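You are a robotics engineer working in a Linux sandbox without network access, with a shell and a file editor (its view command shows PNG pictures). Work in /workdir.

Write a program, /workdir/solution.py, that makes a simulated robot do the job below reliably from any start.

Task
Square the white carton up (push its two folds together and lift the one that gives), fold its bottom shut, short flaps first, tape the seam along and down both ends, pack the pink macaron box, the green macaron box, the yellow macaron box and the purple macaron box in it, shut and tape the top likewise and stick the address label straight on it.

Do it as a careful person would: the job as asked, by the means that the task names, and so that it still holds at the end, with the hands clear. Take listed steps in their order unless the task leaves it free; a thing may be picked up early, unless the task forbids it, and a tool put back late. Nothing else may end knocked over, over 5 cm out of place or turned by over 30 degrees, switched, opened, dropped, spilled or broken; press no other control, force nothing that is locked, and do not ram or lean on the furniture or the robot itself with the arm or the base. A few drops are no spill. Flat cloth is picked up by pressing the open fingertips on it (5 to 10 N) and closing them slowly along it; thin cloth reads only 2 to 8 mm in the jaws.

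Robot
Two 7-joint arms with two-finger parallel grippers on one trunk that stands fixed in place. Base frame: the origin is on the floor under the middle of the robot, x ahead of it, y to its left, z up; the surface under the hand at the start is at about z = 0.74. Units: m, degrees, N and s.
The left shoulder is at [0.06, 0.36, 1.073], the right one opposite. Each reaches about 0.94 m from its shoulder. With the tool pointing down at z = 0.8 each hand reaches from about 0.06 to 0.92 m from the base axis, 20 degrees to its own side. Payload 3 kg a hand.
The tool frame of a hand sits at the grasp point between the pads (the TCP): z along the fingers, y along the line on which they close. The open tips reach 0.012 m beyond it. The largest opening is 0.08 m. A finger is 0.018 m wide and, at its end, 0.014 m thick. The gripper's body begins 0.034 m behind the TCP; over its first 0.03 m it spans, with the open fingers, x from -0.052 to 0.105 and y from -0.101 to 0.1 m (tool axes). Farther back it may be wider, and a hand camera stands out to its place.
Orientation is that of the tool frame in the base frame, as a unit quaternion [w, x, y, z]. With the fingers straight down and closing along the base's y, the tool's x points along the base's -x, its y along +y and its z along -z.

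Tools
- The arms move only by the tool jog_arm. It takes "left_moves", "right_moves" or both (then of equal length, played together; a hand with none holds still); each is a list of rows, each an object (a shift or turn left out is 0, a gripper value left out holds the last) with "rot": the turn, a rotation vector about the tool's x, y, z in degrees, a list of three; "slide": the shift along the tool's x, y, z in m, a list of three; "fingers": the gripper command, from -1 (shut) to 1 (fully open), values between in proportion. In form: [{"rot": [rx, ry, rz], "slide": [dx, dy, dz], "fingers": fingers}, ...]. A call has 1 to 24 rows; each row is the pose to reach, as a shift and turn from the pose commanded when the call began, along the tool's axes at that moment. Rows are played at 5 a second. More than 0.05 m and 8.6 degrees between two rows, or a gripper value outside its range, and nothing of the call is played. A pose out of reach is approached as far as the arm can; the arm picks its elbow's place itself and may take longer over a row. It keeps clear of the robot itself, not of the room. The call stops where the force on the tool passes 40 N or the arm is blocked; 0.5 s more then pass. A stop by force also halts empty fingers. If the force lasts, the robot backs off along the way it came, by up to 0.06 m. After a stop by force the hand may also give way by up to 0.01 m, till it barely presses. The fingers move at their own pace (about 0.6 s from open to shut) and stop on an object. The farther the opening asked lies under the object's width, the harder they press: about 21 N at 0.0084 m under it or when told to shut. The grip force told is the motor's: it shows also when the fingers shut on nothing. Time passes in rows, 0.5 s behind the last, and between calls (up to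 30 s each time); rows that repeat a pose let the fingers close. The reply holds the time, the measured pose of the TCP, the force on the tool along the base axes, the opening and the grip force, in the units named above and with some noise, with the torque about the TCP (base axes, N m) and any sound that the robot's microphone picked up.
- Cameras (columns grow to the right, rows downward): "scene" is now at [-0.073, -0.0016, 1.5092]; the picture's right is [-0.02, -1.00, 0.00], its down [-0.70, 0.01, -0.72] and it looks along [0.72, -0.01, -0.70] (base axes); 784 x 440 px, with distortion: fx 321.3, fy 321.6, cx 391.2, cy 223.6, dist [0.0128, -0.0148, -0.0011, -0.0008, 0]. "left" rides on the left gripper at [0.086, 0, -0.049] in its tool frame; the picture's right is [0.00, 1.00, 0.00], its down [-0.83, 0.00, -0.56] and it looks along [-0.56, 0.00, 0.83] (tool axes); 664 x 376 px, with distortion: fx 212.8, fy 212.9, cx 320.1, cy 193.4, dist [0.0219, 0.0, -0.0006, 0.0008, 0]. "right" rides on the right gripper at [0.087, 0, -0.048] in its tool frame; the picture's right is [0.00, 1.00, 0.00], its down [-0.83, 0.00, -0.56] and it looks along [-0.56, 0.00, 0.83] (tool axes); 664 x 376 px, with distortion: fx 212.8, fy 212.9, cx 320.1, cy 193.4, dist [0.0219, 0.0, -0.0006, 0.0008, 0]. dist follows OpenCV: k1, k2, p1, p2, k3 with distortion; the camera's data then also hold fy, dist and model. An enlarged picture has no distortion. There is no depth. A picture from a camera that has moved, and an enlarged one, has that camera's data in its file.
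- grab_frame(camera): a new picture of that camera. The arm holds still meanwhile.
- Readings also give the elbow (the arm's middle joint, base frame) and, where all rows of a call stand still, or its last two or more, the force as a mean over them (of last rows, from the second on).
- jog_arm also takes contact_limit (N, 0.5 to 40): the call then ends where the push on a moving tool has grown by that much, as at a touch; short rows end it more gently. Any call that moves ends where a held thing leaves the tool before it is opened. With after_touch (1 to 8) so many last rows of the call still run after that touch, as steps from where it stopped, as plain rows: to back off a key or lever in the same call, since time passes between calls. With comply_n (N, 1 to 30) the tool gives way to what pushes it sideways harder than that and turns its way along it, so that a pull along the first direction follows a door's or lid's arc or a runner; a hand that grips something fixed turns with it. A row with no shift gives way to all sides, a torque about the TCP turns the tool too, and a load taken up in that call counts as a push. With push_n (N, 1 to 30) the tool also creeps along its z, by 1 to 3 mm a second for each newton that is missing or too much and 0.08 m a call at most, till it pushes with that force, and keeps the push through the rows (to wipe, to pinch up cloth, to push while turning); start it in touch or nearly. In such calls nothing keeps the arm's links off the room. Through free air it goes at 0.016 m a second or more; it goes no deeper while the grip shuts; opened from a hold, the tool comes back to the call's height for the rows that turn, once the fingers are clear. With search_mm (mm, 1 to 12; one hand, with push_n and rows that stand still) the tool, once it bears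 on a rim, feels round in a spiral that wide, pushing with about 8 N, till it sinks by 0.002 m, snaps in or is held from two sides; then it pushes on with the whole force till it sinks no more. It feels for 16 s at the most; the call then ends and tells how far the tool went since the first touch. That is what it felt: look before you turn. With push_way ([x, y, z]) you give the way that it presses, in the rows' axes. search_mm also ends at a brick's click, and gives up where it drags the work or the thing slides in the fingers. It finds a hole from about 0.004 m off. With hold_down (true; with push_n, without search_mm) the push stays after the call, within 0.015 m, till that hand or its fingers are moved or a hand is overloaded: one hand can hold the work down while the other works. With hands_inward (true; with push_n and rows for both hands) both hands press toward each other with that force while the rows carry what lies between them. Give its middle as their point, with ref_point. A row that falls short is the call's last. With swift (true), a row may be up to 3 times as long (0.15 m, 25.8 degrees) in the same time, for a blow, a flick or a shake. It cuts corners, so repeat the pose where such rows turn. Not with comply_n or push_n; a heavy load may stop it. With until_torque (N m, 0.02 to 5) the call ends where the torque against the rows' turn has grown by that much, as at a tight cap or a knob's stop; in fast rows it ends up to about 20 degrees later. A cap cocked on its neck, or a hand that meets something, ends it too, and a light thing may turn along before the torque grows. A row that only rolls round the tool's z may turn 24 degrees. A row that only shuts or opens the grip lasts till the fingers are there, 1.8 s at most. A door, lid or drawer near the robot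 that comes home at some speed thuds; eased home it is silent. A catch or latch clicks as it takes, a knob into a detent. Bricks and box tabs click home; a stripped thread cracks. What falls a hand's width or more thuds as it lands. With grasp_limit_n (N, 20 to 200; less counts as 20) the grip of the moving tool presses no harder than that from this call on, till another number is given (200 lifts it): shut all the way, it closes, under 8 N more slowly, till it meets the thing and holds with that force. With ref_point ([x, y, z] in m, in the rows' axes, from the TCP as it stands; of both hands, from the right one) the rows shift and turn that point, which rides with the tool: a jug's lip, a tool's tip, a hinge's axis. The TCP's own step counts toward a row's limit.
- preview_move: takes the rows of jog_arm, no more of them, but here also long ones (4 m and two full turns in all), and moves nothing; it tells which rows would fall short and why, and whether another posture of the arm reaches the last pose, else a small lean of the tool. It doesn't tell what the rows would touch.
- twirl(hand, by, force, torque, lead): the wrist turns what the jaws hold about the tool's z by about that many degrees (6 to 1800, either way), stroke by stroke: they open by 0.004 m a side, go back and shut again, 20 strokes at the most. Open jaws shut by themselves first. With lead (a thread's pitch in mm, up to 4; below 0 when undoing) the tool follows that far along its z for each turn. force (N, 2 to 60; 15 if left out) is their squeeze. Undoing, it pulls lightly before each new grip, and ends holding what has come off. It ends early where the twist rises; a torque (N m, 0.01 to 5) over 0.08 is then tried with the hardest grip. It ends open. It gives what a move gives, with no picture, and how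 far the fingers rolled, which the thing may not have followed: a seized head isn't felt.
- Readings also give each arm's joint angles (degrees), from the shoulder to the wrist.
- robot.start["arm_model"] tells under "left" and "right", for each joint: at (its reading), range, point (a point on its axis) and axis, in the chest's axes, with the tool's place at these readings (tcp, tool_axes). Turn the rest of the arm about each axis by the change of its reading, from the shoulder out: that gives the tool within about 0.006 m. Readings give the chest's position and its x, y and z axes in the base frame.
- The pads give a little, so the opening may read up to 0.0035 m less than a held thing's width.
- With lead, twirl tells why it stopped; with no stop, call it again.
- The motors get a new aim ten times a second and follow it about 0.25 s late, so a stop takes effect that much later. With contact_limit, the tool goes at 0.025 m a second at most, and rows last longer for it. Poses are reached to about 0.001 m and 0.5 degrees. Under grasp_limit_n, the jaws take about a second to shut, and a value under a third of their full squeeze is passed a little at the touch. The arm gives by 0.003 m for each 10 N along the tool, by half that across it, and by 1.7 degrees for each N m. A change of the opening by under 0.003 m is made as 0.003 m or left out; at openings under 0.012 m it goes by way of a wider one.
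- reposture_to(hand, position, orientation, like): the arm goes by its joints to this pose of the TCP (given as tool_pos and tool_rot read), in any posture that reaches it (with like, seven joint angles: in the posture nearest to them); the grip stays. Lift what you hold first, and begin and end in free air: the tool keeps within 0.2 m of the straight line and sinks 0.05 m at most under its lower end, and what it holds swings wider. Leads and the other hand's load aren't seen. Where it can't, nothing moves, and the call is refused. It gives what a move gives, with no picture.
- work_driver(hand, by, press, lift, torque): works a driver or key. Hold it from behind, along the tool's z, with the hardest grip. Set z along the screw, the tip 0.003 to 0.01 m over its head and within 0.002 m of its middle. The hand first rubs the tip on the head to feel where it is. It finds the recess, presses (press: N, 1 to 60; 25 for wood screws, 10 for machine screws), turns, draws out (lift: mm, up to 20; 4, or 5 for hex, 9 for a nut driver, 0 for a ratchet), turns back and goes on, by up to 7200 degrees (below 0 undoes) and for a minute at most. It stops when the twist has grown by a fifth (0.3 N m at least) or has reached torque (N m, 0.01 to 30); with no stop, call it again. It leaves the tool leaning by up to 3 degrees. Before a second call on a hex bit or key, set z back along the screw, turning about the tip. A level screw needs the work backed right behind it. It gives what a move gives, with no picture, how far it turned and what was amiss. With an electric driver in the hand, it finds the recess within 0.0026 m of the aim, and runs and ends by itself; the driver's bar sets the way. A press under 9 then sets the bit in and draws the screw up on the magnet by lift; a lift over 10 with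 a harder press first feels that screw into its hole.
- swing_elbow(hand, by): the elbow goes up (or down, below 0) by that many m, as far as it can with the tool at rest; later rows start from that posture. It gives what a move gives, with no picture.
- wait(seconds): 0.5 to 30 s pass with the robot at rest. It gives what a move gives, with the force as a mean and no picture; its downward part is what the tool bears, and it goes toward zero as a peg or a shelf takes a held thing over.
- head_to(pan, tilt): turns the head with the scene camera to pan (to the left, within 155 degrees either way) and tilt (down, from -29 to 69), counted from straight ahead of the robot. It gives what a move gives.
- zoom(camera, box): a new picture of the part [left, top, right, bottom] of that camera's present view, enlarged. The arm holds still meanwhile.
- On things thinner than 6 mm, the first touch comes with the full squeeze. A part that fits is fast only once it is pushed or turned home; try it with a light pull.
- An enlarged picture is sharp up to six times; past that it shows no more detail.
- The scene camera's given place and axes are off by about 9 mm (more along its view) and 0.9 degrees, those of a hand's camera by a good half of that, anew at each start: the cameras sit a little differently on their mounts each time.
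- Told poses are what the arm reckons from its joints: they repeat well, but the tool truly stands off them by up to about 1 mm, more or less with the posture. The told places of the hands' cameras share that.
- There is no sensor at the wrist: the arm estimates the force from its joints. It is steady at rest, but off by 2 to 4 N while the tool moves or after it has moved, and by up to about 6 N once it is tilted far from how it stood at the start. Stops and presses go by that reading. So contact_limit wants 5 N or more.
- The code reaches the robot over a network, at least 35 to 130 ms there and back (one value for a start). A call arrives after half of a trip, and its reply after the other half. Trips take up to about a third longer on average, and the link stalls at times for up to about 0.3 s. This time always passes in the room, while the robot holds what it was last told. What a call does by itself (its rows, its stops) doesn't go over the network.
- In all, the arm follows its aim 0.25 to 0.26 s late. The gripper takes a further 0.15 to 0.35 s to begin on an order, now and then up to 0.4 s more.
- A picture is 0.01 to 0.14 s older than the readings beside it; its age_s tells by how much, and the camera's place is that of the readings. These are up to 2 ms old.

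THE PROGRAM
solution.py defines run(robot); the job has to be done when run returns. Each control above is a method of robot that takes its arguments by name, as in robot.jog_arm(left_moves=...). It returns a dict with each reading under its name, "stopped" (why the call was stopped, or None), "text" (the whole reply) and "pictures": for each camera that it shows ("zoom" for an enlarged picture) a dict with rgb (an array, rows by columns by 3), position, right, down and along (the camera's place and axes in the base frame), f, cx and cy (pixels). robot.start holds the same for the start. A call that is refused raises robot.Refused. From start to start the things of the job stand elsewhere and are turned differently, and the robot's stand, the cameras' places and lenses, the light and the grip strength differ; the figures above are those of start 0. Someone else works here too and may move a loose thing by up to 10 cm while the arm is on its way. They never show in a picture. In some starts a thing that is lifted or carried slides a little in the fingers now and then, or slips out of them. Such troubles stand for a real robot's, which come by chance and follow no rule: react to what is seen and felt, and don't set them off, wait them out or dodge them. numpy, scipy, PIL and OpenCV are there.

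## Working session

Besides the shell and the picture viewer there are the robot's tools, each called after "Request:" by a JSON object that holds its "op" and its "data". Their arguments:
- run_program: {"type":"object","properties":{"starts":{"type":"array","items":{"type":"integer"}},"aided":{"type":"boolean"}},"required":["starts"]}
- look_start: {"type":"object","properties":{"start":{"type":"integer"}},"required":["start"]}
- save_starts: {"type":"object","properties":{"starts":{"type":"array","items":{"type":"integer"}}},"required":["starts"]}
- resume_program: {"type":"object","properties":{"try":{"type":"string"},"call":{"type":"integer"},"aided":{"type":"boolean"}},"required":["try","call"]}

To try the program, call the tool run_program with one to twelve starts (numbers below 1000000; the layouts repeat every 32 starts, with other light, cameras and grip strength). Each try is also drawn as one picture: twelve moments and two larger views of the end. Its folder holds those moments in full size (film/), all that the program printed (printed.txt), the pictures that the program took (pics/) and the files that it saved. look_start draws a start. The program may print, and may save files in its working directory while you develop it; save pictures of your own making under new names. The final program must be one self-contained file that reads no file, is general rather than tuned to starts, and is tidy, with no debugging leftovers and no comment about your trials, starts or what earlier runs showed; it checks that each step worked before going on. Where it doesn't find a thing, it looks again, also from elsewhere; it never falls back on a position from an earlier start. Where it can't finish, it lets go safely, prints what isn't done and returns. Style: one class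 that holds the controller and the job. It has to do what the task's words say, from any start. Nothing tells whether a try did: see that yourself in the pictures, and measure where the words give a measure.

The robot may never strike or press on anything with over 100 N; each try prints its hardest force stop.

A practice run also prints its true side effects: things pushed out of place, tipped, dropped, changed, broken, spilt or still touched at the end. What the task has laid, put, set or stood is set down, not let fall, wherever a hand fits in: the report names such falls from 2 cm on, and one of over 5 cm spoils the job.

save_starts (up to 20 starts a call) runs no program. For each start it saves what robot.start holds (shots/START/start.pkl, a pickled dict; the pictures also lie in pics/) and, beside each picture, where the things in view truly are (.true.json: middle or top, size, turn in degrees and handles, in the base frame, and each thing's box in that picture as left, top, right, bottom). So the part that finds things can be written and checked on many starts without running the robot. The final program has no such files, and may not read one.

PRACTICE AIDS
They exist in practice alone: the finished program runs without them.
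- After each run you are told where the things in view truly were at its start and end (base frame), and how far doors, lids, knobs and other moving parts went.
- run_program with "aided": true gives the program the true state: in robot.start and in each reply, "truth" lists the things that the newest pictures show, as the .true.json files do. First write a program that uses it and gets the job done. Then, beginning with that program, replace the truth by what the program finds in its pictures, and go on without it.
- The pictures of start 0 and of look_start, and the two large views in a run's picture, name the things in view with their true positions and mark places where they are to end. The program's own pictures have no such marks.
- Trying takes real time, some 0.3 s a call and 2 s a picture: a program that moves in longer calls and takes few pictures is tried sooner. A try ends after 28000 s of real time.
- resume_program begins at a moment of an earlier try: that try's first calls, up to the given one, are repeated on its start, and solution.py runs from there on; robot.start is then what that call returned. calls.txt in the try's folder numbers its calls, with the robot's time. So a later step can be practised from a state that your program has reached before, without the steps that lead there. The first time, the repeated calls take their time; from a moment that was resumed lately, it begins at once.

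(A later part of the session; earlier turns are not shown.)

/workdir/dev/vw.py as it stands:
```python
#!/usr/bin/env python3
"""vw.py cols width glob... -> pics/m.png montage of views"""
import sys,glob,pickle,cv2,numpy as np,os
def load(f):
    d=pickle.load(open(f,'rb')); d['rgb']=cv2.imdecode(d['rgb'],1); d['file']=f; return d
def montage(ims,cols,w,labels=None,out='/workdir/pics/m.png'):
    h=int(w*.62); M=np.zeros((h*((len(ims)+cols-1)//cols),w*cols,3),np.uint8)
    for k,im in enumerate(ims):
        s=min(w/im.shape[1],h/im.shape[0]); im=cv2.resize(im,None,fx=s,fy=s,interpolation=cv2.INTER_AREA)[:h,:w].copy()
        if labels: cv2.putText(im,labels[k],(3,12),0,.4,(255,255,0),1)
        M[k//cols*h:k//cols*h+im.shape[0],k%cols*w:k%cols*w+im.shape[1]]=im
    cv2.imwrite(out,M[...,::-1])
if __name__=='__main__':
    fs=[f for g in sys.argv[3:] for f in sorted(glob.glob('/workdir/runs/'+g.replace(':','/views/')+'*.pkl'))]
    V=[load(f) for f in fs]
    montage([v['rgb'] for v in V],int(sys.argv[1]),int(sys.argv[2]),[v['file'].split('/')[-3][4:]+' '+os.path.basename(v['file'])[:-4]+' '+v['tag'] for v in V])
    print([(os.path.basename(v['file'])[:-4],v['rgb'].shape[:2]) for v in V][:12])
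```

Request:
{"op": "run_program", "data": {"starts": [16,17,18,19,20,21,22,23,24,25], "aided": true}}

```text
start 16: the program ran to its end; ended at 160 s after 85 calls; force stops 0; side effects: none; picture: runs/041_start16/film.png
truly, at the start (base frame, m): pink macaron box middle [0.689, 0.439, 0.762], turned -91.0 degrees; white carton inside top [0.594, 0.18, 0.823], turned -90.0 degrees; green macaron box middle [0.578, 0.473, 0.762], turned 135.0 degrees; yellow macaron box middle [0.877, -0.368, 0.762], turned 132.0 degrees; purple macaron box middle [0.579, -0.361, 0.762], turned -3.0 degrees; address label middle [0.773, 0.403, 0.815], turned -95.0 degrees; white carton back bottom flap middle [0.548, 0.02, 0.751], turned to 0.0 degrees (shut 90.0, open 0.0); white carton back wall middle [0.645, 0.02, 0.751], turned to 178.0 degrees (shut 90.0, open 0.0); red tape gun middle [0.678, -0.174, 0.769], turned 3.0 degrees; white carton front bottom flap middle [0.547, 0.18, 0.742], turned to 0.0 degrees (shut 90.0, open 0.0); white carton back top flap middle [0.741, 0.021, 0.751], turned to 0.0 degrees (shut 90.0, open 0.0); white carton left bottom flap middle [0.551, 0.215, 0.748], turned to 0.0 degrees (shut 90.0, open 0.0); white carton left wall middle [0.644, 0.215, 0.748], turned to 2.0 degrees (shut 90.0, open 0.0); white carton front top flap middle [0.74, 0.181, 0.742], turned to 0.0 degrees (shut 90.0, open 0.0)
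truly, at the end (base frame, m): white carton middle [0.63, 0.071, 0.876], turned 168.0 degrees; pink macaron box middle [0.687, 0.426, 0.762], turned -91.0 degrees; white carton inside top [0.613, -0.009, 0.926], turned 168.0 degrees; green macaron box middle [0.578, 0.473, 0.762], turned 135.0 degrees; yellow macaron box middle [0.877, -0.368, 0.762], turned 132.0 degrees; purple macaron box middle [0.579, -0.361, 0.762], turned -3.0 degrees; address label middle [0.773, 0.403, 0.815], turned -95.0 degrees; white carton back bottom flap middle [0.584, -0.112, 0.965], turned to -37.1 degrees (shut 90.0, open 0.0); white carton front bottom flap middle [0.635, 0.096, 0.964], turned to -38.9 degrees (shut 90.0, open 0.0); white carton back wall middle [0.589, -0.088, 0.876], turned to 92.6 degrees (shut 90.0, open 0.0); white carton right bottom flap middle [0.533, 0.006, 0.941], turned to 72.3 degrees (shut 90.0, open 0.0); white carton left bottom flap middle [0.687, -0.023, 0.943], turned to 68.8 degrees (shut 90.0, open 0.0); white carton right wall middle [0.495, 0.015, 0.876], turned to 87.4 degrees (shut 90.0, open 0.0); white carton left wall middle [0.724, -0.032, 0.876], turned to 87.4 degrees (shut 90.0, open 0.0); white carton back top flap middle [0.59, -0.087, 0.78], turned to 0.9 degrees (shut 90.0, open 0.0); red tape gun middle [0.678, -0.176, 0.769], turned 3.0 degrees
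truly, parts that move: white carton back bottom flap turns from 90 (shut) to 0 (open) degrees: 0 at the start, -77.1 to 0 on the way, -37.1 at the end; white carton back wall turns from 90 (shut) to 0 (open) degrees: 178 at the start, 53.9 to 178 on the way, 92.6 at the end; white carton front bottom flap turns from 90 (shut) to 0 (open) degrees: 0 at the start, -80.5 to 0.1 on the way, -38.9 at the end; white carton back top flap turns from 90 (shut) to 0 (open) degrees: 0 at the start, 0 to 1.5 on the way, 0.9 at the end; white carton left bottom flap turns from 90 (shut) to 0 (open) degrees: 0 at the start, 0 to 115.7 on the way, 68.8 at the end; white carton left wall turns from 90 (shut) to 0 (open) degrees: 2 at the start, 2 to 126.1 on the way, 87.4 at the end; white carton front top flap turns from 90 (shut) to 0 (open) degrees: 0 at the start, -0.4 to 0.7 on the way, 0.7 at the end; white carton left top flap turns from 90 (shut) to 0 (open) degrees: 0 at the start, 0 to 0 on the way, 0 at the end
Stopped because the right hand fell short of its goal. Not done: fold its bottom shut; tape the bottom; turn the carton upright; pack the boxes; fold the top shut; tape the top; stick the label on

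start 17: the program ran to its end; ended at 194 s after 98 calls; force stops 1, the hardest at 40 N; side effects: none; picture: runs/041_start17/film.png
truly, at the start (base frame, m): white carton middle [0.685, 0.224, 0.742], turned -78.0 degrees; pink macaron box middle [0.709, 0.536, 0.762], turned -152.0 degrees; white carton inside top [0.636, 0.214, 0.823], turned -78.0 degrees; green macaron box middle [0.556, 0.469, 0.762], turned 89.0 degrees; yellow macaron box middle [0.587, -0.398, 0.762], turned -140.0 degrees; purple macaron box middle [0.761, -0.408, 0.762], turned -128.0 degrees; address label middle [0.837, 0.392, 0.815], turned -88.0 degrees; white carton left bottom flap middle [0.587, 0.239, 0.748], turned to 0.0 degrees (shut 90.0, open 0.0); white carton right bottom flap middle [0.635, 0.014, 0.745], turned to -0.0 degrees (shut 90.0, open 0.0); white carton back bottom flap middle [0.624, 0.048, 0.751], turned to 0.0 degrees (shut 90.0, open 0.0); white carton front bottom flap middle [0.59, 0.204, 0.742], turned to 0.0 degrees (shut 90.0, open 0.0); red tape gun middle [0.672, -0.182, 0.769], turned 3.0 degrees; white carton left wall middle [0.677, 0.259, 0.748], turned to 2.0 degrees (shut 90.0, open 0.0); white carton back wall middle [0.718, 0.068, 0.751], turned to 178.0 degrees (shut 90.0, open 0.0); white carton left top flap middle [0.768, 0.278, 0.748], turned to 0.0 degrees (shut 90.0, open 0.0); white carton front top flap middle [0.779, 0.245, 0.742], turned to 0.0 degrees (shut 90.0, open 0.0)
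truly, at the end (base frame, m): white carton middle [0.62, 0.077, 0.876], turned 168.0 degrees; pink macaron box middle [0.709, 0.536, 0.762], turned -152.0 degrees; white carton inside top [0.604, -0.003, 0.926], turned 168.0 degrees; green macaron box middle [0.556, 0.469, 0.762], turned 89.0 degrees; yellow macaron box middle [0.587, -0.398, 0.762], turned -140.0 degrees; purple macaron box middle [0.761, -0.408, 0.762], turned -128.0 degrees; address label middle [0.837, 0.392, 0.815], turned -88.0 degrees; white carton back bottom flap middle [0.587, -0.05, 0.957], turned to 53.0 degrees (shut 90.0, open 0.0); white carton front bottom flap middle [0.614, 0.045, 0.957], turned to 52.7 degrees (shut 90.0, open 0.0); white carton back wall middle [0.581, -0.082, 0.876], turned to 92.4 degrees (shut 90.0, open 0.0); white carton right bottom flap middle [0.526, 0.012, 0.929], turned to 88.8 degrees (shut 90.0, open 0.0); white carton left bottom flap middle [0.676, -0.016, 0.929], turned to 88.8 degrees (shut 90.0, open 0.0); white carton right wall middle [0.486, 0.021, 0.876], turned to 87.6 degrees (shut 90.0, open 0.0); white carton left wall middle [0.715, -0.026, 0.876], turned to 87.6 degrees (shut 90.0, open 0.0); white carton back top flap middle [0.581, -0.081, 0.78], turned to 1.3 degrees (shut 90.0, open 0.0); red tape gun middle [0.672, -0.182, 0.769], turned 3.0 degrees
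truly, parts that move: white carton left bottom flap turns from 90 (shut) to 0 (open) degrees: 0 at the start, 0 to 118.4 on the way, 88.8 at the end; white carton right bottom flap turns from 90 (shut) to 0 (open) degrees: -0 at the start, -0 to 124 on the way, 88.8 at the end; white carton back bottom flap turns from 90 (shut) to 0 (open) degrees: 0 at the start, -79.2 to 90 on the way, 53 at the end; white carton front bottom flap turns from 90 (shut) to 0 (open) degrees: 0 at the start, -77.7 to 90 on the way, 52.7 at the end; white carton left wall turns from 90 (shut) to 0 (open) degrees: 2 at the start, 2 to 125.6 on the way, 87.6 at the end; white carton back wall turns from 90 (shut) to 0 (open) degrees: 178 at the start, 54.4 to 178 on the way, 92.4 at the end; white carton left top flap turns from 90 (shut) to 0 (open) degrees: 0 at the start, 0 to 0 on the way, 0 at the end; white carton front top flap turns from 90 (shut) to 0 (open) degrees: 0 at the start, -0.2 to 1.8 on the way, 1.4 at the end
Stopped because stopped in row 16 (right hand): the force on the tool passed its limit at 40 N (the readings are from after the stop); the commanded pose is now the measured one. Not done: tape the bottom; turn the carton upright; pack the boxes; fold the top shut; tape the top; stick the label on

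start 18: the program ran to its end; ended at 793 s after 426 calls; force stops 0; side effects: none; picture: runs/041_start18/film.png
truly, at the start (base frame, m): pink macaron box middle [0.534, 0.401, 0.762], turned -179.0 degrees; white carton inside top [0.592, 0.144, 0.823], turned -103.0 degrees; green macaron box middle [0.586, 0.562, 0.762], turned 30.0 degrees; yellow macaron box middle [0.639, -0.412, 0.762], turned 101.0 degrees; purple macaron box middle [0.752, -0.443, 0.762], turned -107.0 degrees; address label middle [0.657, 0.387, 0.815], turned -86.0 degrees; red tape gun middle [0.672, -0.236, 0.769], turned -3.0 degrees; white carton back top flap middle [0.698, -0.044, 0.751], turned to 0.0 degrees (shut 90.0, open 0.0); white carton right wall middle [0.596, -0.057, 0.745], turned to 2.0 degrees (shut 90.0, open 0.0); white carton back wall middle [0.604, -0.023, 0.751], turned to 178.0 degrees (shut 90.0, open 0.0); white carton left bottom flap middle [0.558, 0.188, 0.748], turned to 0.0 degrees (shut 90.0, open 0.0); white carton back bottom flap middle [0.51, -0.001, 0.751], turned to 0.0 degrees (shut 90.0, open 0.0); white carton front bottom flap middle [0.546, 0.155, 0.742], turned to 0.0 degrees (shut 90.0, open 0.0); label feeder middle [0.683, 0.389, 0.777], turned -86.0 degrees; white carton left wall middle [0.648, 0.167, 0.748], turned to 2.0 degrees (shut 90.0, open 0.0); white carton front top flap middle [0.734, 0.112, 0.742], turned to 0.0 degrees (shut 90.0, open 0.0)
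truly, at the end (base frame, m): white carton middle [0.551, 0.103, 0.797], turned -12.0 degrees; pink macaron box middle [0.626, 0.006, 0.77], turned 80.0 degrees; white carton inside top [0.535, 0.023, 0.748], turned -12.0 degrees; green macaron box middle [0.45, 0.041, 0.77], turned 79.0 degrees; yellow macaron box middle [0.578, 0.014, 0.77], turned 79.0 degrees; purple macaron box middle [0.498, 0.03, 0.769], turned -101.0 degrees; address label middle [0.546, 0.055, 0.855], turned -101.0 degrees; white carton front top flap middle [0.543, 0.063, 0.853], turned to 90.2 degrees (shut 90.0, open 0.0); white carton left top flap middle [0.464, 0.039, 0.849], turned to 89.9 degrees (shut 90.0, open 0.0); white carton back top flap middle [0.533, -0.018, 0.853], turned to 89.9 degrees (shut 90.0, open 0.0); label feeder middle [0.683, 0.389, 0.777], turned -86.0 degrees; red tape gun middle [0.677, -0.235, 0.769], turned -3.0 degrees; white carton back wall middle [0.524, -0.058, 0.797], turned to 92.4 degrees (shut 90.0, open 0.0); white carton right top flap middle [0.612, 0.005, 0.849], turned to 89.9 degrees (shut 90.0, open 0.0); white carton left wall middle [0.424, 0.046, 0.797], turned to 87.6 degrees (shut 90.0, open 0.0); white carton front bottom flap middle [0.543, 0.063, 0.742], turned to 90.0 degrees (shut 90.0, open 0.0)
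truly, parts that move: white carton back top flap turns from 90 (shut) to 0 (open) degrees: 0 at the start, -86.9 to 90.3 on the way, 89.9 at the end; white carton right wall turns from 90 (shut) to 0 (open) degrees: 2 at the start, 2 to 126.3 on the way, 87.6 at the end; white carton back wall turns from 90 (shut) to 0 (open) degrees: 178 at the start, 53.7 to 178 on the way, 92.4 at the end; white carton left bottom flap turns from 90 (shut) to 0 (open) degrees: 0 at the start, 0 to 121.4 on the way, 89.7 at the end; white carton back bottom flap turns from 90 (shut) to 0 (open) degrees: 0 at the start, -78.4 to 90.3 on the way, 90 at the end; white carton front bottom flap turns from 90 (shut) to 0 (open) degrees: 0 at the start, -78 to 90.3 on the way, 90 at the end; white carton left wall turns from 90 (shut) to 0 (open) degrees: 2 at the start, 2 to 126.3 on the way, 87.6 at the end; white carton front top flap turns from 90 (shut) to 0 (open) degrees: 0 at the start, -86.2 to 90.3 on the way, 90.2 at the end
The carton is packed, taped and labelled.

start 19: the program ran to its end; ended at 789 s after 438 calls; force stops 0; side effects: none; picture: runs/041_start19/film.png
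truly, at the start (base frame, m): white carton middle [0.705, 0.052, 0.742], turned -86.0 degrees; pink macaron box middle [0.625, 0.212, 0.762], turned 1.0 degrees; white carton inside top [0.655, 0.049, 0.823], turned -86.0 degrees; green macaron box middle [0.608, 0.344, 0.762], turned 38.0 degrees; yellow macaron box middle [0.604, -0.532, 0.762], turned 117.0 degrees; purple macaron box middle [0.753, -0.562, 0.762], turned -157.0 degrees; address label middle [0.805, 0.25, 0.815], turned -90.0 degrees; red tape gun middle [0.714, -0.351, 0.769], turned 2.0 degrees; white carton right bottom flap middle [0.628, -0.149, 0.745], turned to -0.0 degrees (shut 90.0, open 0.0); white carton left bottom flap middle [0.61, 0.08, 0.748], turned to 0.0 degrees (shut 90.0, open 0.0); white carton back bottom flap middle [0.621, -0.114, 0.751], turned to 0.0 degrees (shut 90.0, open 0.0); white carton right wall middle [0.72, -0.142, 0.745], turned to 2.0 degrees (shut 90.0, open 0.0); white carton left wall middle [0.702, 0.087, 0.748], turned to 2.0 degrees (shut 90.0, open 0.0); white carton front bottom flap middle [0.609, 0.045, 0.742], turned to 0.0 degrees (shut 90.0, open 0.0); label feeder middle [0.831, 0.25, 0.777], turned -90.0 degrees; white carton back wall middle [0.717, -0.107, 0.751], turned to 178.0 degrees (shut 90.0, open 0.0)
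truly, at the end (base frame, m): white carton middle [0.606, 0.081, 0.797], turned -12.0 degrees; pink macaron box middle [0.681, -0.017, 0.77], turned -100.0 degrees; white carton inside top [0.59, 0.001, 0.748], turned -12.0 degrees; green macaron box middle [0.519, 0.016, 0.77], turned 77.0 degrees; address label middle [0.599, 0.033, 0.855], turned -101.0 degrees; white carton back top flap middle [0.588, -0.041, 0.853], turned to 89.9 degrees (shut 90.0, open 0.0); white carton front top flap middle [0.598, 0.041, 0.853], turned to 90.2 degrees (shut 90.0, open 0.0); white carton left top flap middle [0.519, 0.017, 0.849], turned to 89.9 degrees (shut 90.0, open 0.0); white carton back wall middle [0.58, -0.081, 0.797], turned to 92.4 degrees (shut 90.0, open 0.0); white carton right top flap middle [0.667, -0.017, 0.849], turned to 89.9 degrees (shut 90.0, open 0.0); red tape gun middle [0.719, -0.351, 0.769], turned 2.0 degrees; white carton left wall middle [0.478, 0.023, 0.797], turned to 87.6 degrees (shut 90.0, open 0.0)
truly, parts that move: white carton right bottom flap turns from 90 (shut) to 0 (open) degrees: -0 at the start, -0 to 120.1 on the way, 89.7 at the end; white carton left bottom flap turns from 90 (shut) to 0 (open) degrees: 0 at the start, 0 to 121 on the way, 89.7 at the end; white carton back bottom flap turns from 90 (shut) to 0 (open) degrees: 0 at the start, -77.5 to 90.4 on the way, 90 at the end; white carton right wall turns from 90 (shut) to 0 (open) degrees: 2 at the start, 2 to 125.4 on the way, 87.6 at the end; white carton left wall turns from 90 (shut) to 0 (open) degrees: 2 at the start, 2 to 125.4 on the way, 87.6 at the end; white carton front bottom flap turns from 90 (shut) to 0 (open) degrees: 0 at the start, -77.6 to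 90.3 on the way, 90 at the end; white carton back wall turns from 90 (shut) to 0 (open) degrees: 178 at the start, 54.6 to 178 on the way, 92.4 at the end; white carton left top flap turns from 90 (shut) to 0 (open) degrees: 0 at the start, -97.5 to 120.8 on the way, 89.9 at the end
The carton is packed, taped and labelled.

start 20: the program ran to its end; ended at 765 s after 419 calls; force stops 0; side effects: none; picture: runs/041_start20/film.png
truly, at the start (base frame, m): white carton middle [0.502, 0.053, 0.742], turned -76.0 degrees; pink macaron box middle [0.497, 0.244, 0.762], turned -4.0 degrees; white carton inside top [0.454, 0.04, 0.823], turned -76.0 degrees; green macaron box middle [0.464, 0.387, 0.762], turned 132.0 degrees; yellow macaron box middle [0.52, -0.448, 0.762], turned 164.0 degrees; purple macaron box middle [0.763, -0.441, 0.762], turned -6.0 degrees; address label middle [0.686, 0.329, 0.815], turned -115.0 degrees; red tape gun middle [0.546, -0.287, 0.769], turned 13.0 degrees; label feeder middle [0.71, 0.318, 0.777], turned -115.0 degrees; white carton left top flap middle [0.583, 0.11, 0.748], turned to 0.0 degrees (shut 90.0, open 0.0); white carton left wall middle [0.494, 0.087, 0.748], turned to 2.0 degrees (shut 90.0, open 0.0); white carton front top flap middle [0.596, 0.077, 0.742], turned to 0.0 degrees (shut 90.0, open 0.0); white carton back wall middle [0.542, -0.102, 0.751], turned to 178.0 degrees (shut 90.0, open 0.0); white carton right bottom flap middle [0.461, -0.159, 0.745], turned to -0.0 degrees (shut 90.0, open 0.0); white carton back top flap middle [0.635, -0.078, 0.751], turned to 0.0 degrees (shut 90.0, open 0.0); white carton back bottom flap middle [0.449, -0.126, 0.751], turned to 0.0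 degrees (shut 90.0, open 0.0)
truly, at the end (base frame, m): white carton middle [0.502, 0.12, 0.797], turned -12.0 degrees; pink macaron box middle [0.571, 0.023, 0.77], turned -103.0 degrees; white carton inside top [0.485, 0.04, 0.748], turned -12.0 degrees; green macaron box middle [0.401, 0.057, 0.77], turned 78.0 degrees; purple macaron box middle [0.449, 0.049, 0.769], turned 79.0 degrees; address label middle [0.495, 0.072, 0.855], turned -103.0 degrees; white carton front top flap middle [0.494, 0.08, 0.853], turned to 90.2 degrees (shut 90.0, open 0.0); red tape gun middle [0.547, -0.285, 0.769], turned 12.0 degrees; white carton left top flap middle [0.414, 0.057, 0.849], turned to 90.0 degrees (shut 90.0, open 0.0); white carton right top flap middle [0.562, 0.022, 0.849], turned to 90.0 degrees (shut 90.0, open 0.0); label feeder middle [0.71, 0.318, 0.777], turned -115.0 degrees; white carton back top flap middle [0.483, -0.001, 0.853], turned to 89.8 degrees (shut 90.0, open 0.0); white carton back wall middle [0.474, -0.041, 0.797], turned to 92.4 degrees (shut 90.0, open 0.0); white carton left wall middle [0.374, 0.064, 0.797], turned to 87.6 degrees (shut 90.0, open 0.0); white carton right wall middle [0.603, 0.015, 0.797], turned to 87.6 degrees (shut 90.0, open 0.0); white carton front bottom flap middle [0.494, 0.08, 0.742], turned to 90.0 degrees (shut 90.0, open 0.0)
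truly, parts that move: white carton left top flap turns from 90 (shut) to 0 (open) degrees: 0 at the start, -97.3 to 122.4 on the way, 90 at the end; white carton left wall turns from 90 (shut) to 0 (open) degrees: 2 at the start, 2 to 125.8 on the way, 87.6 at the end; white carton front top flap turns from 90 (shut) to 0 (open) degrees: 0 at the start, -85.8 to 90.3 on the way, 90.2 at the end; white carton back wall turns from 90 (shut) to 0 (open) degrees: 178 at the start, 54.2 to 178 on the way, 92.4 at the end; white carton right bottom flap turns from 90 (shut) to 0 (open) degrees: -0 at the start, -0 to 119.4 on the way, 89.7 at the end; white carton back top flap turns from 90 (shut) to 0 (open) degrees: 0 at the start, -87.1 to 90.3 on the way, 89.8 at the end; white carton back bottom flap turns from 90 (shut) to 0 (open) degrees: 0 at the start, -78.1 to 90.4 on the way, 90 at the end; white carton right wall turns from 90 (shut) to 0 (open) degrees: 2 at the start, 2 to 125.8 on the way, 87.6 at the end
The carton is packed, taped and labelled.

start 21: the program ran to its end; ended at 1181 s after 686 calls; force stops 0; side effects: none; picture: runs/041_start21/film.png
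truly, at the start (base frame, m): pink macaron box middle [0.568, 0.376, 0.762], turned -5.0 degrees; white carton inside top [0.58, 0.197, 0.823], turned -93.0 degrees; green macaron box middle [0.544, 0.475, 0.762], turned 22.0 degrees; yellow macaron box middle [0.544, -0.399, 0.762], turned 64.0 degrees; purple macaron box middle [0.889, -0.342, 0.762], turned -13.0 degrees; address label middle [0.695, 0.448, 0.815], turned -90.0 degrees; white carton right bottom flap middle [0.528, 0.005, 0.745], turned to -0.0 degrees (shut 90.0, open 0.0); red tape gun middle [0.664, -0.177, 0.769], turned 4.0 degrees; white carton back bottom flap middle [0.526, 0.04, 0.751], turned to 0.0 degrees (shut 90.0, open 0.0); white carton right wall middle [0.62, 0.0, 0.745], turned to 2.0 degrees (shut 90.0, open 0.0); white carton back wall middle [0.622, 0.035, 0.751], turned to 178.0 degrees (shut 90.0, open 0.0); white carton left bottom flap middle [0.539, 0.235, 0.748], turned to 0.0 degrees (shut 90.0, open 0.0); white carton back top flap middle [0.718, 0.03, 0.751], turned to 0.0 degrees (shut 90.0, open 0.0); white carton front bottom flap middle [0.534, 0.2, 0.742], turned to 0.0 degrees (shut 90.0, open 0.0); white carton left wall middle [0.632, 0.23, 0.748], turned to 2.0 degrees (shut 90.0, open 0.0); label feeder middle [0.721, 0.448, 0.777], turned -90.0 degrees
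truly, at the end (base frame, m): white carton middle [0.55, 0.101, 0.797], turned -12.0 degrees; pink macaron box middle [0.622, 0.002, 0.77], turned -103.0 degrees; white carton inside top [0.533, 0.021, 0.748], turned -12.0 degrees; green macaron box middle [0.453, 0.035, 0.77], turned 80.0 degrees; purple macaron box middle [0.508, 0.03, 0.769], turned -100.0 degrees; address label middle [0.542, 0.054, 0.855], turned -102.0 degrees; white carton front top flap middle [0.542, 0.061, 0.853], turned to 90.2 degrees (shut 90.0, open 0.0); white carton left top flap middle [0.462, 0.038, 0.849], turned to 89.9 degrees (shut 90.0, open 0.0); white carton back top flap middle [0.531, -0.021, 0.853], turned to 89.9 degrees (shut 90.0, open 0.0); white carton back wall middle [0.522, -0.061, 0.797], turned to 92.4 degrees (shut 90.0, open 0.0); white carton right top flap middle [0.611, 0.003, 0.849], turned to 89.9 degrees (shut 90.0, open 0.0); red tape gun middle [0.663, -0.18, 0.769], turned 2.0 degrees; white carton left wall middle [0.422, 0.044, 0.797], turned to 87.6 degrees (shut 90.0, open 0.0); label feeder middle [0.721, 0.448, 0.777], turned -90.0 degrees; white carton front bottom flap middle [0.542, 0.061, 0.742], turned to 90.0 degrees (shut 90.0, open 0.0); white carton right wall middle [0.651, -0.004, 0.797], turned to 87.6 degrees (shut 90.0, open 0.0)
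truly, parts that move: white carton right bottom flap turns from 90 (shut) to 0 (open) degrees: -0 at the start, -0 to 121.9 on the way, 89.7 at the end; white carton back bottom flap turns from 90 (shut) to 0 (open) degrees: 0 at the start, -77.6 to 90.3 on the way, 90 at the end; white carton right wall turns from 90 (shut) to 0 (open) degrees: 2 at the start, 2 to 126.9 on the way, 87.6 at the end; white carton back wall turns from 90 (shut) to 0 (open) degrees: 178 at the start, 53.1 to 178 on the way, 92.4 at the end; white carton left bottom flap turns from 90 (shut) to 0 (open) degrees: 0 at the start, 0 to 118.8 on the way, 89.7 at the end; white carton back top flap turns from 90 (shut) to 0 (open) degrees: 0 at the start, -87.4 to 90.3 on the way, 89.9 at the end; white carton front bottom flap turns from 90 (shut) to 0 (open) degrees: 0 at the start, -78.3 to 90.2 on the way, 90 at the end; white carton left wall turns from 90 (shut) to 0 (open) degrees: 2 at the start, 2 to 126.9 on the way, 87.6 at the end
The carton is packed, taped and labelled.

start 22: the program ran to its end; ended at 814 s after 469 calls; force stops 0; side effects: none; picture: runs/041_start22/film.png
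truly, at the start (base frame, m): white carton middle [0.645, 0.18, 0.742], turned -90.0 degrees; pink macaron box middle [0.575, 0.362, 0.762], turned 1.0 degrees; white carton inside top [0.595, 0.18, 0.823], turned -90.0 degrees; green macaron box middle [0.519, 0.5, 0.762], turned 78.0 degrees; yellow macaron box middle [0.625, -0.376, 0.762], turned 81.0 degrees; purple macaron box middle [0.821, -0.365, 0.762], turned -92.0 degrees; address label middle [0.755, 0.4, 0.815], turned -90.0 degrees; red tape gun middle [0.664, -0.201, 0.769], turned 2.0 degrees; white carton right bottom flap middle [0.553, -0.015, 0.745], turned to -0.0 degrees (shut 90.0, open 0.0); white carton back bottom flap middle [0.549, 0.02, 0.751], turned to 0.0 degrees (shut 90.0, open 0.0); white carton left bottom flap middle [0.552, 0.215, 0.748], turned to 0.0 degrees (shut 90.0, open 0.0); white carton back wall middle [0.645, 0.02, 0.751], turned to 178.0 degrees (shut 90.0, open 0.0); white carton front bottom flap middle [0.549, 0.18, 0.742], turned to 0.0 degrees (shut 90.0, open 0.0); white carton left wall middle [0.645, 0.215, 0.748], turned to 2.0 degrees (shut 90.0, open 0.0); white carton back top flap middle [0.741, 0.02, 0.751], turned to 0.0 degrees (shut 90.0, open 0.0); label feeder middle [0.781, 0.4, 0.777], turned -90.0 degrees
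truly, at the end (base frame, m): white carton middle [0.569, 0.094, 0.797], turned -12.0 degrees; pink macaron box middle [0.638, -0.006, 0.77], turned -101.0 degrees; white carton inside top [0.553, 0.014, 0.748], turned -12.0 degrees; green macaron box middle [0.469, 0.029, 0.77], turned 80.0 degrees; yellow macaron box middle [0.587, 0.005, 0.769], turned 80.0 degrees; purple macaron box middle [0.515, 0.019, 0.77], turned -100.0 degrees; address label middle [0.565, 0.047, 0.855], turned -103.0 degrees; white carton front top flap middle [0.561, 0.054, 0.853], turned to 90.2 degrees (shut 90.0, open 0.0); white carton back top flap middle [0.551, -0.028, 0.853], turned to 89.5 degrees (shut 90.0, open 0.0); white carton left top flap middle [0.482, 0.03, 0.849], turned to 89.9 degrees (shut 90.0, open 0.0); white carton back wall middle [0.543, -0.068, 0.797], turned to 92.4 degrees (shut 90.0, open 0.0); red tape gun middle [0.666, -0.2, 0.769], turned 1.0 degrees; white carton right top flap middle [0.631, -0.004, 0.849], turned to 89.9 degrees (shut 90.0, open 0.0); white carton left wall middle [0.442, 0.036, 0.797], turned to 87.6 degrees (shut 90.0, open 0.0); label feeder middle [0.781, 0.4, 0.777], turned -90.0 degrees; white carton right wall middle [0.671, -0.011, 0.797], turned to 87.6 degrees (shut 90.0, open 0.0)
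truly, parts that move: white carton right bottom flap turns from 90 (shut) to 0 (open) degrees: -0 at the start, -0 to 121 on the way, 89.7 at the end; white carton back bottom flap turns from 90 (shut) to 0 (open) degrees: 0 at the start, -78.6 to 90.3 on the way, 90 at the end; white carton left bottom flap turns from 90 (shut) to 0 (open) degrees: 0 at the start, 0 to 120.4 on the way, 89.7 at the end; white carton back wall turns from 90 (shut) to 0 (open) degrees: 178 at the start, 53 to 178 on the way, 92.4 at the end; white carton front bottom flap turns from 90 (shut) to 0 (open) degrees: 0 at the start, -78.3 to 90.3 on the way, 90 at the end; white carton left wall turns from 90 (shut) to 0 (open) degrees: 2 at the start, 2 to 127 on the way, 87.6 at the end; white carton back top flap turns from 90 (shut) to 0 (open) degrees: 0 at the start, -87.4 to 90.3 on the way, 89.5 at the end; white carton left top flap turns from 90 (shut) to 0 (open) degrees: 0 at the start, -98.7 to 124.5 on the way, 89.9 at the end
The carton is packed, taped and labelled.

start 23: the program ran to its end; ended at 763 s after 437 calls; force stops 0; side effects: none; picture: runs/041_start23/film.png
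truly, at the start (base frame, m): white carton middle [0.645, 0.13, 0.742], turned -90.0 degrees; pink macaron box middle [0.575, 0.312, 0.762], turned 1.0 degrees; white carton inside top [0.595, 0.13, 0.823], turned -90.0 degrees; green macaron box middle [0.618, 0.422, 0.762], turned -157.0 degrees; yellow macaron box middle [0.525, -0.431, 0.762], turned 116.0 degrees; purple macaron box middle [0.751, -0.441, 0.762], turned -17.0 degrees; address label middle [0.755, 0.35, 0.815], turned -90.0 degrees; red tape gun middle [0.664, -0.251, 0.769], turned 2.0 degrees; white carton back wall middle [0.645, -0.03, 0.751], turned to 178.0 degrees (shut 90.0, open 0.0); white carton right bottom flap middle [0.553, -0.065, 0.745], turned to -0.0 degrees (shut 90.0, open 0.0); white carton back bottom flap middle [0.549, -0.03, 0.751], turned to 0.0 degrees (shut 90.0, open 0.0); white carton back top flap middle [0.741, -0.03, 0.751], turned to 0.0 degrees (shut 90.0, open 0.0); white carton left bottom flap middle [0.553, 0.165, 0.748], turned to 0.0 degrees (shut 90.0, open 0.0); white carton left wall middle [0.645, 0.165, 0.748], turned to 2.0 degrees (shut 90.0, open 0.0); white carton front bottom flap middle [0.549, 0.13, 0.742], turned to 0.0 degrees (shut 90.0, open 0.0); label feeder middle [0.781, 0.35, 0.777], turned -90.0 degrees
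truly, at the end (base frame, m): white carton middle [0.568, 0.094, 0.797], turned -11.0 degrees; pink macaron box middle [0.642, -0.008, 0.77], turned -101.0 degrees; white carton inside top [0.552, 0.014, 0.748], turned -11.0 degrees; green macaron box middle [0.467, 0.028, 0.77], turned -98.0 degrees; purple macaron box middle [0.516, 0.023, 0.769], turned 80.0 degrees; address label middle [0.561, 0.045, 0.855], turned -102.0 degrees; white carton front top flap middle [0.56, 0.054, 0.853], turned to 90.0 degrees (shut 90.0, open 0.0); white carton back top flap middle [0.55, -0.028, 0.853], turned to 89.8 degrees (shut 90.0, open 0.0); white carton left top flap middle [0.481, 0.029, 0.849], turned to 89.7 degrees (shut 90.0, open 0.0); red tape gun middle [0.667, -0.247, 0.769], turned 2.0 degrees; white carton back wall middle [0.542, -0.068, 0.797], turned to 92.3 degrees (shut 90.0, open 0.0); white carton right top flap middle [0.63, -0.003, 0.849], turned to 89.7 degrees (shut 90.0, open 0.0); white carton left wall middle [0.441, 0.035, 0.797], turned to 87.7 degrees (shut 90.0, open 0.0); label feeder middle [0.781, 0.35, 0.777], turned -90.0 degrees; white carton right wall middle [0.67, -0.01, 0.797], turned to 87.7 degrees (shut 90.0, open 0.0)
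truly, parts that move: white carton back wall turns from 90 (shut) to 0 (open) degrees: 178 at the start, 53.6 to 178 on the way, 92.3 at the end; white carton right bottom flap turns from 90 (shut) to 0 (open) degrees: -0 at the start, -0 to 118 on the way, 89.8 at the end; white carton back bottom flap turns from 90 (shut) to 0 (open) degrees: 0 at the start, -78.3 to 90.3 on the way, 90 at the end; white carton back top flap turns from 90 (shut) to 0 (open) degrees: 0 at the start, -85.9 to 90.3 on the way, 89.8 at the end; white carton left bottom flap turns from 90 (shut) to 0 (open) degrees: 0 at the start, 0 to 121.8 on the way, 89.7 at the end; white carton left wall turns from 90 (shut) to 0 (open) degrees: 2 at the start, 2 to 126.4 on the way, 87.7 at the end; white carton front bottom flap turns from 90 (shut) to 0 (open) degrees: 0 at the start, -78.1 to 90.3 on the way, 90 at the end; white carton left top flap turns from 90 (shut) to 0 (open) degrees: 0 at the start, -97.4 to 120.3 on the way, 89.7 at the end
The carton is packed, taped and labelled.

start 24: the program ran to its end; ended at 770 s after 419 calls; force stops 0; side effects: none; picture: runs/041_start24/film.png
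truly, at the start (base frame, m): white carton middle [0.702, 0.048, 0.742], turned -114.0 degrees; pink macaron box middle [0.539, 0.286, 0.762], turned -37.0 degrees; white carton inside top [0.657, 0.068, 0.823], turned -114.0 degrees; green macaron box middle [0.567, 0.492, 0.762], turned -53.0 degrees; yellow macaron box middle [0.57, -0.375, 0.762], turned 2.0 degrees; purple macaron box middle [0.721, -0.494, 0.762], turned -138.0 degrees; address label middle [0.786, 0.385, 0.815], turned -120.0 degrees; white carton back wall middle [0.638, -0.098, 0.751], turned to 178.0 degrees (shut 90.0, open 0.0); white carton back bottom flap middle [0.55, -0.06, 0.751], turned to 0.0 degrees (shut 90.0, open 0.0); white carton right bottom flap middle [0.54, -0.094, 0.745], turned to -0.0 degrees (shut 90.0, open 0.0); white carton back top flap middle [0.727, -0.137, 0.751], turned to 0.0 degrees (shut 90.0, open 0.0); white carton front bottom flap middle [0.614, 0.087, 0.742], turned to 0.0 degrees (shut 90.0, open 0.0); red tape gun middle [0.778, -0.256, 0.769], turned -6.0 degrees; white carton left wall middle [0.716, 0.08, 0.748], turned to 2.0 degrees (shut 90.0, open 0.0); white carton left bottom flap middle [0.631, 0.117, 0.748], turned to 0.0 degrees (shut 90.0, open 0.0); white carton front top flap middle [0.79, 0.01, 0.742], turned to 0.0 degrees (shut 90.0, open 0.0)
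truly, at the end (base frame, m): white carton middle [0.568, 0.093, 0.797], turned -12.0 degrees; pink macaron box middle [0.639, -0.008, 0.77], turned -103.0 degrees; white carton inside top [0.55, 0.013, 0.748], turned -12.0 degrees; green macaron box middle [0.466, 0.03, 0.77], turned -102.0 degrees; address label middle [0.56, 0.045, 0.855], turned -102.0 degrees; white carton front top flap middle [0.559, 0.053, 0.853], turned to 90.3 degrees (shut 90.0, open 0.0); white carton back top flap middle [0.548, -0.029, 0.853], turned to 89.9 degrees (shut 90.0, open 0.0); white carton left top flap middle [0.479, 0.03, 0.849], turned to 90.0 degrees (shut 90.0, open 0.0); white carton back wall middle [0.539, -0.069, 0.797], turned to 92.4 degrees (shut 90.0, open 0.0); white carton right top flap middle [0.627, -0.006, 0.849], turned to 90.0 degrees (shut 90.0, open 0.0); white carton left wall middle [0.439, 0.037, 0.797], turned to 87.6 degrees (shut 90.0, open 0.0); white carton right wall middle [0.667, -0.013, 0.797], turned to 87.6 degrees (shut 90.0, open 0.0); red tape gun middle [0.78, -0.256, 0.769], turned -6.0 degrees; white carton front bottom flap middle [0.559, 0.053, 0.742], turned to 90.0 degrees (shut 90.0, open 0.0)
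truly, parts that move: white carton back wall turns from 90 (shut) to 0 (open) degrees: 178 at the start, 53.8 to 178 on the way, 92.4 at the end; white carton back bottom flap turns from 90 (shut) to 0 (open) degrees: 0 at the start, -78.6 to 90.4 on the way, 90 at the end; white carton right bottom flap turns from 90 (shut) to 0 (open) degrees: -0 at the start, -0 to 123.9 on the way, 89.7 at the end; white carton back top flap turns from 90 (shut) to 0 (open) degrees: 0 at the start, -87.8 to 90.3 on the way, 89.9 at the end; white carton front bottom flap turns from 90 (shut) to 0 (open) degrees: 0 at the start, -79 to 90.3 on the way, 90 at the end; white carton left wall turns from 90 (shut) to 0 (open) degrees: 2 at the start, 2 to 126.2 on the way, 87.6 at the end; white carton left bottom flap turns from 90 (shut) to 0 (open) degrees: 0 at the start, 0 to 118.3 on the way, 89.7 at the end; white carton front top flap turns from 90 (shut) to 0 (open) degrees: 0 at the start, -86.7 to 90.3 on the way, 90.3 at the end
The carton is packed, taped and labelled.

start 25: the program ran to its end; ended at 774 s after 431 calls; force stops 0; side effects: none; picture: runs/041_start25/film.png
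truly, at the start (base frame, m): white carton middle [0.645, 0.047, 0.742], turned -96.0 degrees; pink macaron box middle [0.603, 0.237, 0.762], turned -6.0 degrees; white carton inside top [0.596, 0.051, 0.823], turned -96.0 degrees; green macaron box middle [0.741, 0.41, 0.762], turned -23.0 degrees; yellow macaron box middle [0.646, -0.521, 0.762], turned -96.0 degrees; purple macaron box middle [0.796, -0.501, 0.762], turned -136.0 degrees; address label middle [0.859, 0.273, 0.815], turned -103.0 degrees; white carton left bottom flap middle [0.557, 0.091, 0.748], turned to 0.0 degrees (shut 90.0, open 0.0); white carton left wall middle [0.649, 0.081, 0.748], turned to 2.0 degrees (shut 90.0, open 0.0); white carton right bottom flap middle [0.534, -0.138, 0.745], turned to -0.0 degrees (shut 90.0, open 0.0); white carton back bottom flap middle [0.534, -0.103, 0.751], turned to 0.0 degrees (shut 90.0, open 0.0); white carton front bottom flap middle [0.55, 0.056, 0.742], turned to 0.0 degrees (shut 90.0, open 0.0); white carton left top flap middle [0.741, 0.072, 0.748], turned to 0.0 degrees (shut 90.0, open 0.0); white carton back wall middle [0.629, -0.113, 0.751], turned to 178.0 degrees (shut 90.0, open 0.0); label feeder middle [0.884, 0.267, 0.777], turned -103.0 degrees; white carton front top flap middle [0.741, 0.037, 0.742], turned to 0.0 degrees (shut 90.0, open 0.0)
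truly, at the end (base frame, m): white carton middle [0.6, 0.079, 0.797], turned -12.0 degrees; pink macaron box middle [0.672, -0.022, 0.77], turned -102.0 degrees; white carton inside top [0.583, -0.001, 0.748], turned -12.0 degrees; green macaron box middle [0.499, 0.014, 0.77], turned -101.0 degrees; purple macaron box middle [0.548, 0.008, 0.769], turned -102.0 degrees; address label middle [0.593, 0.033, 0.855], turned -103.0 degrees; white carton back top flap middle [0.581, -0.043, 0.853], turned to 89.9 degrees (shut 90.0, open 0.0); white carton front top flap middle [0.592, 0.039, 0.853], turned to 90.2 degrees (shut 90.0, open 0.0); white carton left top flap middle [0.512, 0.015, 0.849], turned to 89.9 degrees (shut 90.0, open 0.0); white carton back wall middle [0.572, -0.083, 0.797], turned to 92.4 degrees (shut 90.0, open 0.0); red tape gun middle [0.67, -0.325, 0.769], turned 2.0 degrees; white carton right top flap middle [0.661, -0.019, 0.849], turned to 89.9 degrees (shut 90.0, open 0.0); white carton left wall middle [0.472, 0.022, 0.797], turned to 87.6 degrees (shut 90.0, open 0.0); white carton right wall middle [0.701, -0.026, 0.797], turned to 87.6 degrees (shut 90.0, open 0.0)
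truly, parts that move: white carton left bottom flap turns from 90 (shut) to 0 (open) degrees: 0 at the start, 0 to 117.4 on the way, 89.7 at the end; white carton left wall turns from 90 (shut) to 0 (open) degrees: 2 at the start, 2 to 125.5 on the way, 87.6 at the end; white carton right bottom flap turns from 90 (shut) to 0 (open) degrees: -0 at the start, -0 to 122.1 on the way, 89.8 at the end; white carton back bottom flap turns from 90 (shut) to 0 (open) degrees: 0 at the start, -77.9 to 90.3 on the way, 90 at the end; white carton front bottom flap turns from 90 (shut) to 0 (open) degrees: 0 at the start, -77.4 to 90.3 on the way, 90 at the end; white carton left top flap turns from 90 (shut) to 0 (open) degrees: 0 at the start, -99.6 to 122.7 on the way, 89.9 at the end; white carton back wall turns from 90 (shut) to 0 (open) degrees: 178 at the start, 54.5 to 178 on the way, 92.4 at the end; white carton front top flap turns from 90 (shut) to 0 (open) degrees: 0 at the start, -86.9 to 90.3 on the way, 90.2 at the end
The carton is packed, taped and labelled.
```

```bash
cd /workdir/runs; for n in 16 17 18 19 20 21 22 23 24 25; do grep -m1 "  scan.*gun" 041_start$n/log.txt | sed 's/.*edge/edge/'; done; tail -22 041_start16/log.txt | cut -c1-220; tail -26 041_start17/log.txt | cut -c1-220
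```

```text
edge 0.5180000000000002 0.9180000000000003 -0.5339999999999997
edge 0.49800000000000016 0.9880000000000002 -0.5379999999999997
edge 0.4460000000000001 0.8460000000000001 -0.5379999999999997
edge 0.49400000000000016 0.9480000000000002 -0.6899999999999998
edge 0.34600000000000003 0.746 -0.6419999999999998
edge 0.4460000000000001 0.8460000000000001 -0.5379999999999997
edge 0.4460000000000001 0.9000000000000001 -0.5379999999999997
edge 0.4460000000000001 0.9000000000000001 -0.5899999999999997
edge 0.4460000000000001 0.9360000000000002 -0.5899999999999997
edge 0.49400000000000016 0.9000000000000001 -0.6899999999999998
#80 t140 crease_short_flaps:935<fold_bottom:976 L[458 32 994] F[-1 0 1] o70 R[746 -42 992] F[0 0 0] o70 | bbf-37 bw94 fbf-39 in[606 -12 926] y167 lw86 rw86
#81 t144 crease_short_flaps:936<fold_bottom:976 L[537 15 924] F[2 -1 11] o70 R[670 -20 920] F[-4 0 7] o69 | bbf-42 bw92 fbf-48 in[614  -9 926] y168 lbf116 lw88 rbf120 rw88
#82 t152 crease_short_flaps:938<fold_bottom:976 wait L[537 15 924] F[2 -1 10] o70 R[670 -20 920] F[-3 1 6] o70 | bbf-42 bw92 fbf-48 in[614  -9 926] y168 lbf116 lw88 rbf121 rw88
#83 t154 crease_short_flaps:939<fold_bottom:976 L[545 14 1045] F[-2 0 0] o70 R[661 -19 1042] F[1 0 1] o70 | bbf-37 bw93 fbf-39 in[613  -9 926] y168 lbf69 lw87 rbf72 rw87
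#84 t158 crease_short_flaps:940<fold_bottom:976 L[643 157 1056] F[-2 0 0] o70 R[555 -155 1055] F[2 0 0] o70 | bbf-37 bw93 fbf-39 in[613  -9 926] y168 lbf69 lw87 rbf72 rw87
 in fold_bottom
    self.crease_short_flaps(-20)
    ~~~~~~~~~~~~~~~~~~~~~~~^^^^^
  File "solution.py", line 940, in crease_short_flaps
    self.move_both(self.circling(10, 35, 60, 90))
    ~~~~~~~~~~~~~~^^^^^^^^^^^^^^^^^^^^^^^^^^^^^^^
  File "solution.py", line 339, in move_both
    return self.move([pair[0] for pair in pairs], [pair[1] for pair in pairs], **options)
           ~~~~~~~~~^^^^^^^^^^^^^^^^^^^^^^^^^^^^^^^^^^^^^^^^^^^^^^^^^^^^^^^^^^^^^^^^^^^^^
  File "solution.py", line 331, in move
    self.require(may_stop, trouble)
    ~~~~~~~~~~~~^^^^^^^^^^^^^^^^^^^
  File "solution.py", line 284, in require
    raise RuntimeError(trouble)
RuntimeError: the right hand fell short of its goal

#85 t160 park:361<let_go:1475 L[540 280 1130] F[-2 0 1] o80 R[539 -280 1130] F[1 -2 0] o80 | bbf-37 bw93 fbf-39 in[613  -9 926] y168 lbf69 lw87 rbf72 rw87
#87 t166 shut_long_flap:948<shut_long_flaps:966 L[606 40 950] F[0 -5 10] o70 r F[0 3 9] | bbf90 bw92 fbf89 in[604  -3 926] y168 lbf90 lw88 rbf90 rw88
#88 t172 shut_long_flaps:967<fold_bottom:977 wait L[606 41 949] F[0 -5 9] o70 R[588 -47 949] F[0 3 9] o70 | bbf90 bw92 fbf90 in[604  -3 926] y168 lbf90 lw88 rbf90 rw88
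#89 t174 shut_long_flaps:968<fold_bottom:977 L[607 50 1032] F[0 -1 0] o70 R[586 -57 1032] F[1 0 2] o70 | bbf53 bw92 fbf52 in[604  -3 926] y168 lbf89 lw88 rbf89 rw88
#90 t176 park:361<shut_long_flaps:970 L[540 280 1130] F[-1 -2 1] o80 R[539 -280 1130] F[-1 2 1] o80 | bbf53 bw92 fbf52 in[604  -3 926] y168 lbf89 lw88 rbf89 rw88
#91 t178 take_posture:369<park:365 reposture_to R[540 -280 1130] F[-2 1 2] o80 | bbf53 bw92 fbf52 in[604  -3 926] y168 lbf89 lw88 rbf89 rw88
  carton True 0.58 [-3 89 86 51 52] moved [4 0] 0 err [0 0] 0.6
=== stage 2 after call 94 t=178 wall=392
#95 t184 hold_seam:1024<tape_seam:1156 L[528 12 1000] F[-2 -1 -1] o50 | bbf53 bw92 fbf52 in[604  -3 926] y168 lbf89 lw88 rbf89 rw88
#96 t186 hold_seam:1026<tape_seam:1156 L[528 11 948] F[-2 -2 13] o49 | bbf90 bw92 fbf90 in[604  -4 926] y168 lbf90 rbf90 rw88
#97 t190 take_gun:994<tape_seam:1157 l F[-2 -2 8] R[642 -201 892] F[-1 1 2] o60 STOP stopped in row 16 (right hand): the force on the tool passed its limit at 40 N (the readings are from after th | bbf87 bw92 fbf87 in[60
take_gun()
    ~~~~~~~~~~~~~^^
  File "solution.py", line 994, in take_gun
    self.move_one(RIGHT, over_handle(0.3), over_handle(0.11))
    ~~~~~~~~~~~~~^^^^^^^^^^^^^^^^^^^^^^^^^^^^^^^^^^^^^^^^^^^^
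  File "solution.py", line 336, in move_one
    return self.move(**{hand: way}, **options)
           ~~~~~~~~~^^^^^^^^^^^^^^^^^^^^^^^^^^
  File "solution.py", line 331, in move
    self.require(may_stop, trouble)
    ~~~~~~~~~~~~^^^^^^^^^^^^^^^^^^^
  File "solution.py", line 284, in require
    raise RuntimeError(trouble)
RuntimeError: stopped in row 16 (right hand): the force on the tool passed its limit at 40 N (the readings are from after the stop); the commanded pose is now the measured one

#98 t194 park:361<let_go:1475 L[540 280 1127] F[-1 -3 0] o80 R[539 -280 1130] F[0 0 -2] o80 | bbf53 bw92 fbf53 in[604  -3 926] y168 lbf89 lw88 rbf89 rw88
```

```bash
cd /workdir/dev; ./vw.py 2 700 041_start16:00[4-9]_scene* 041_start17:00[4-9]_scene*; ls ../runs/041_start16/views | head -40
```

```text
[('005_scene', (443, 784)), ('006_scene', (443, 784)), ('004_scene', (443, 784)), ('005_scene', (443, 784))]
005_scene.pkl
006_scene.pkl
007_left.pkl
008_right.pkl
010_left.pkl
011_right.pkl
013_left.pkl
014_right.pkl
016_left.pkl
017_right.pkl
019_scene.pkl
020_scene.pkl
021_scene.pkl
022_scene.pkl
023_scene.pkl
025_left.pkl
026_right.pkl
028_scene.pkl
029_scene.pkl
031_left.pkl
032_right.pkl
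041_scene.pkl
043_scene.pkl
044_left.pkl
045_right.pkl
052_scene.pkl
053_scene.pkl
055_scene.pkl
056_left.pkl
057_right.pkl
070_scene.pkl
071_left.pkl
072_right.pkl
```

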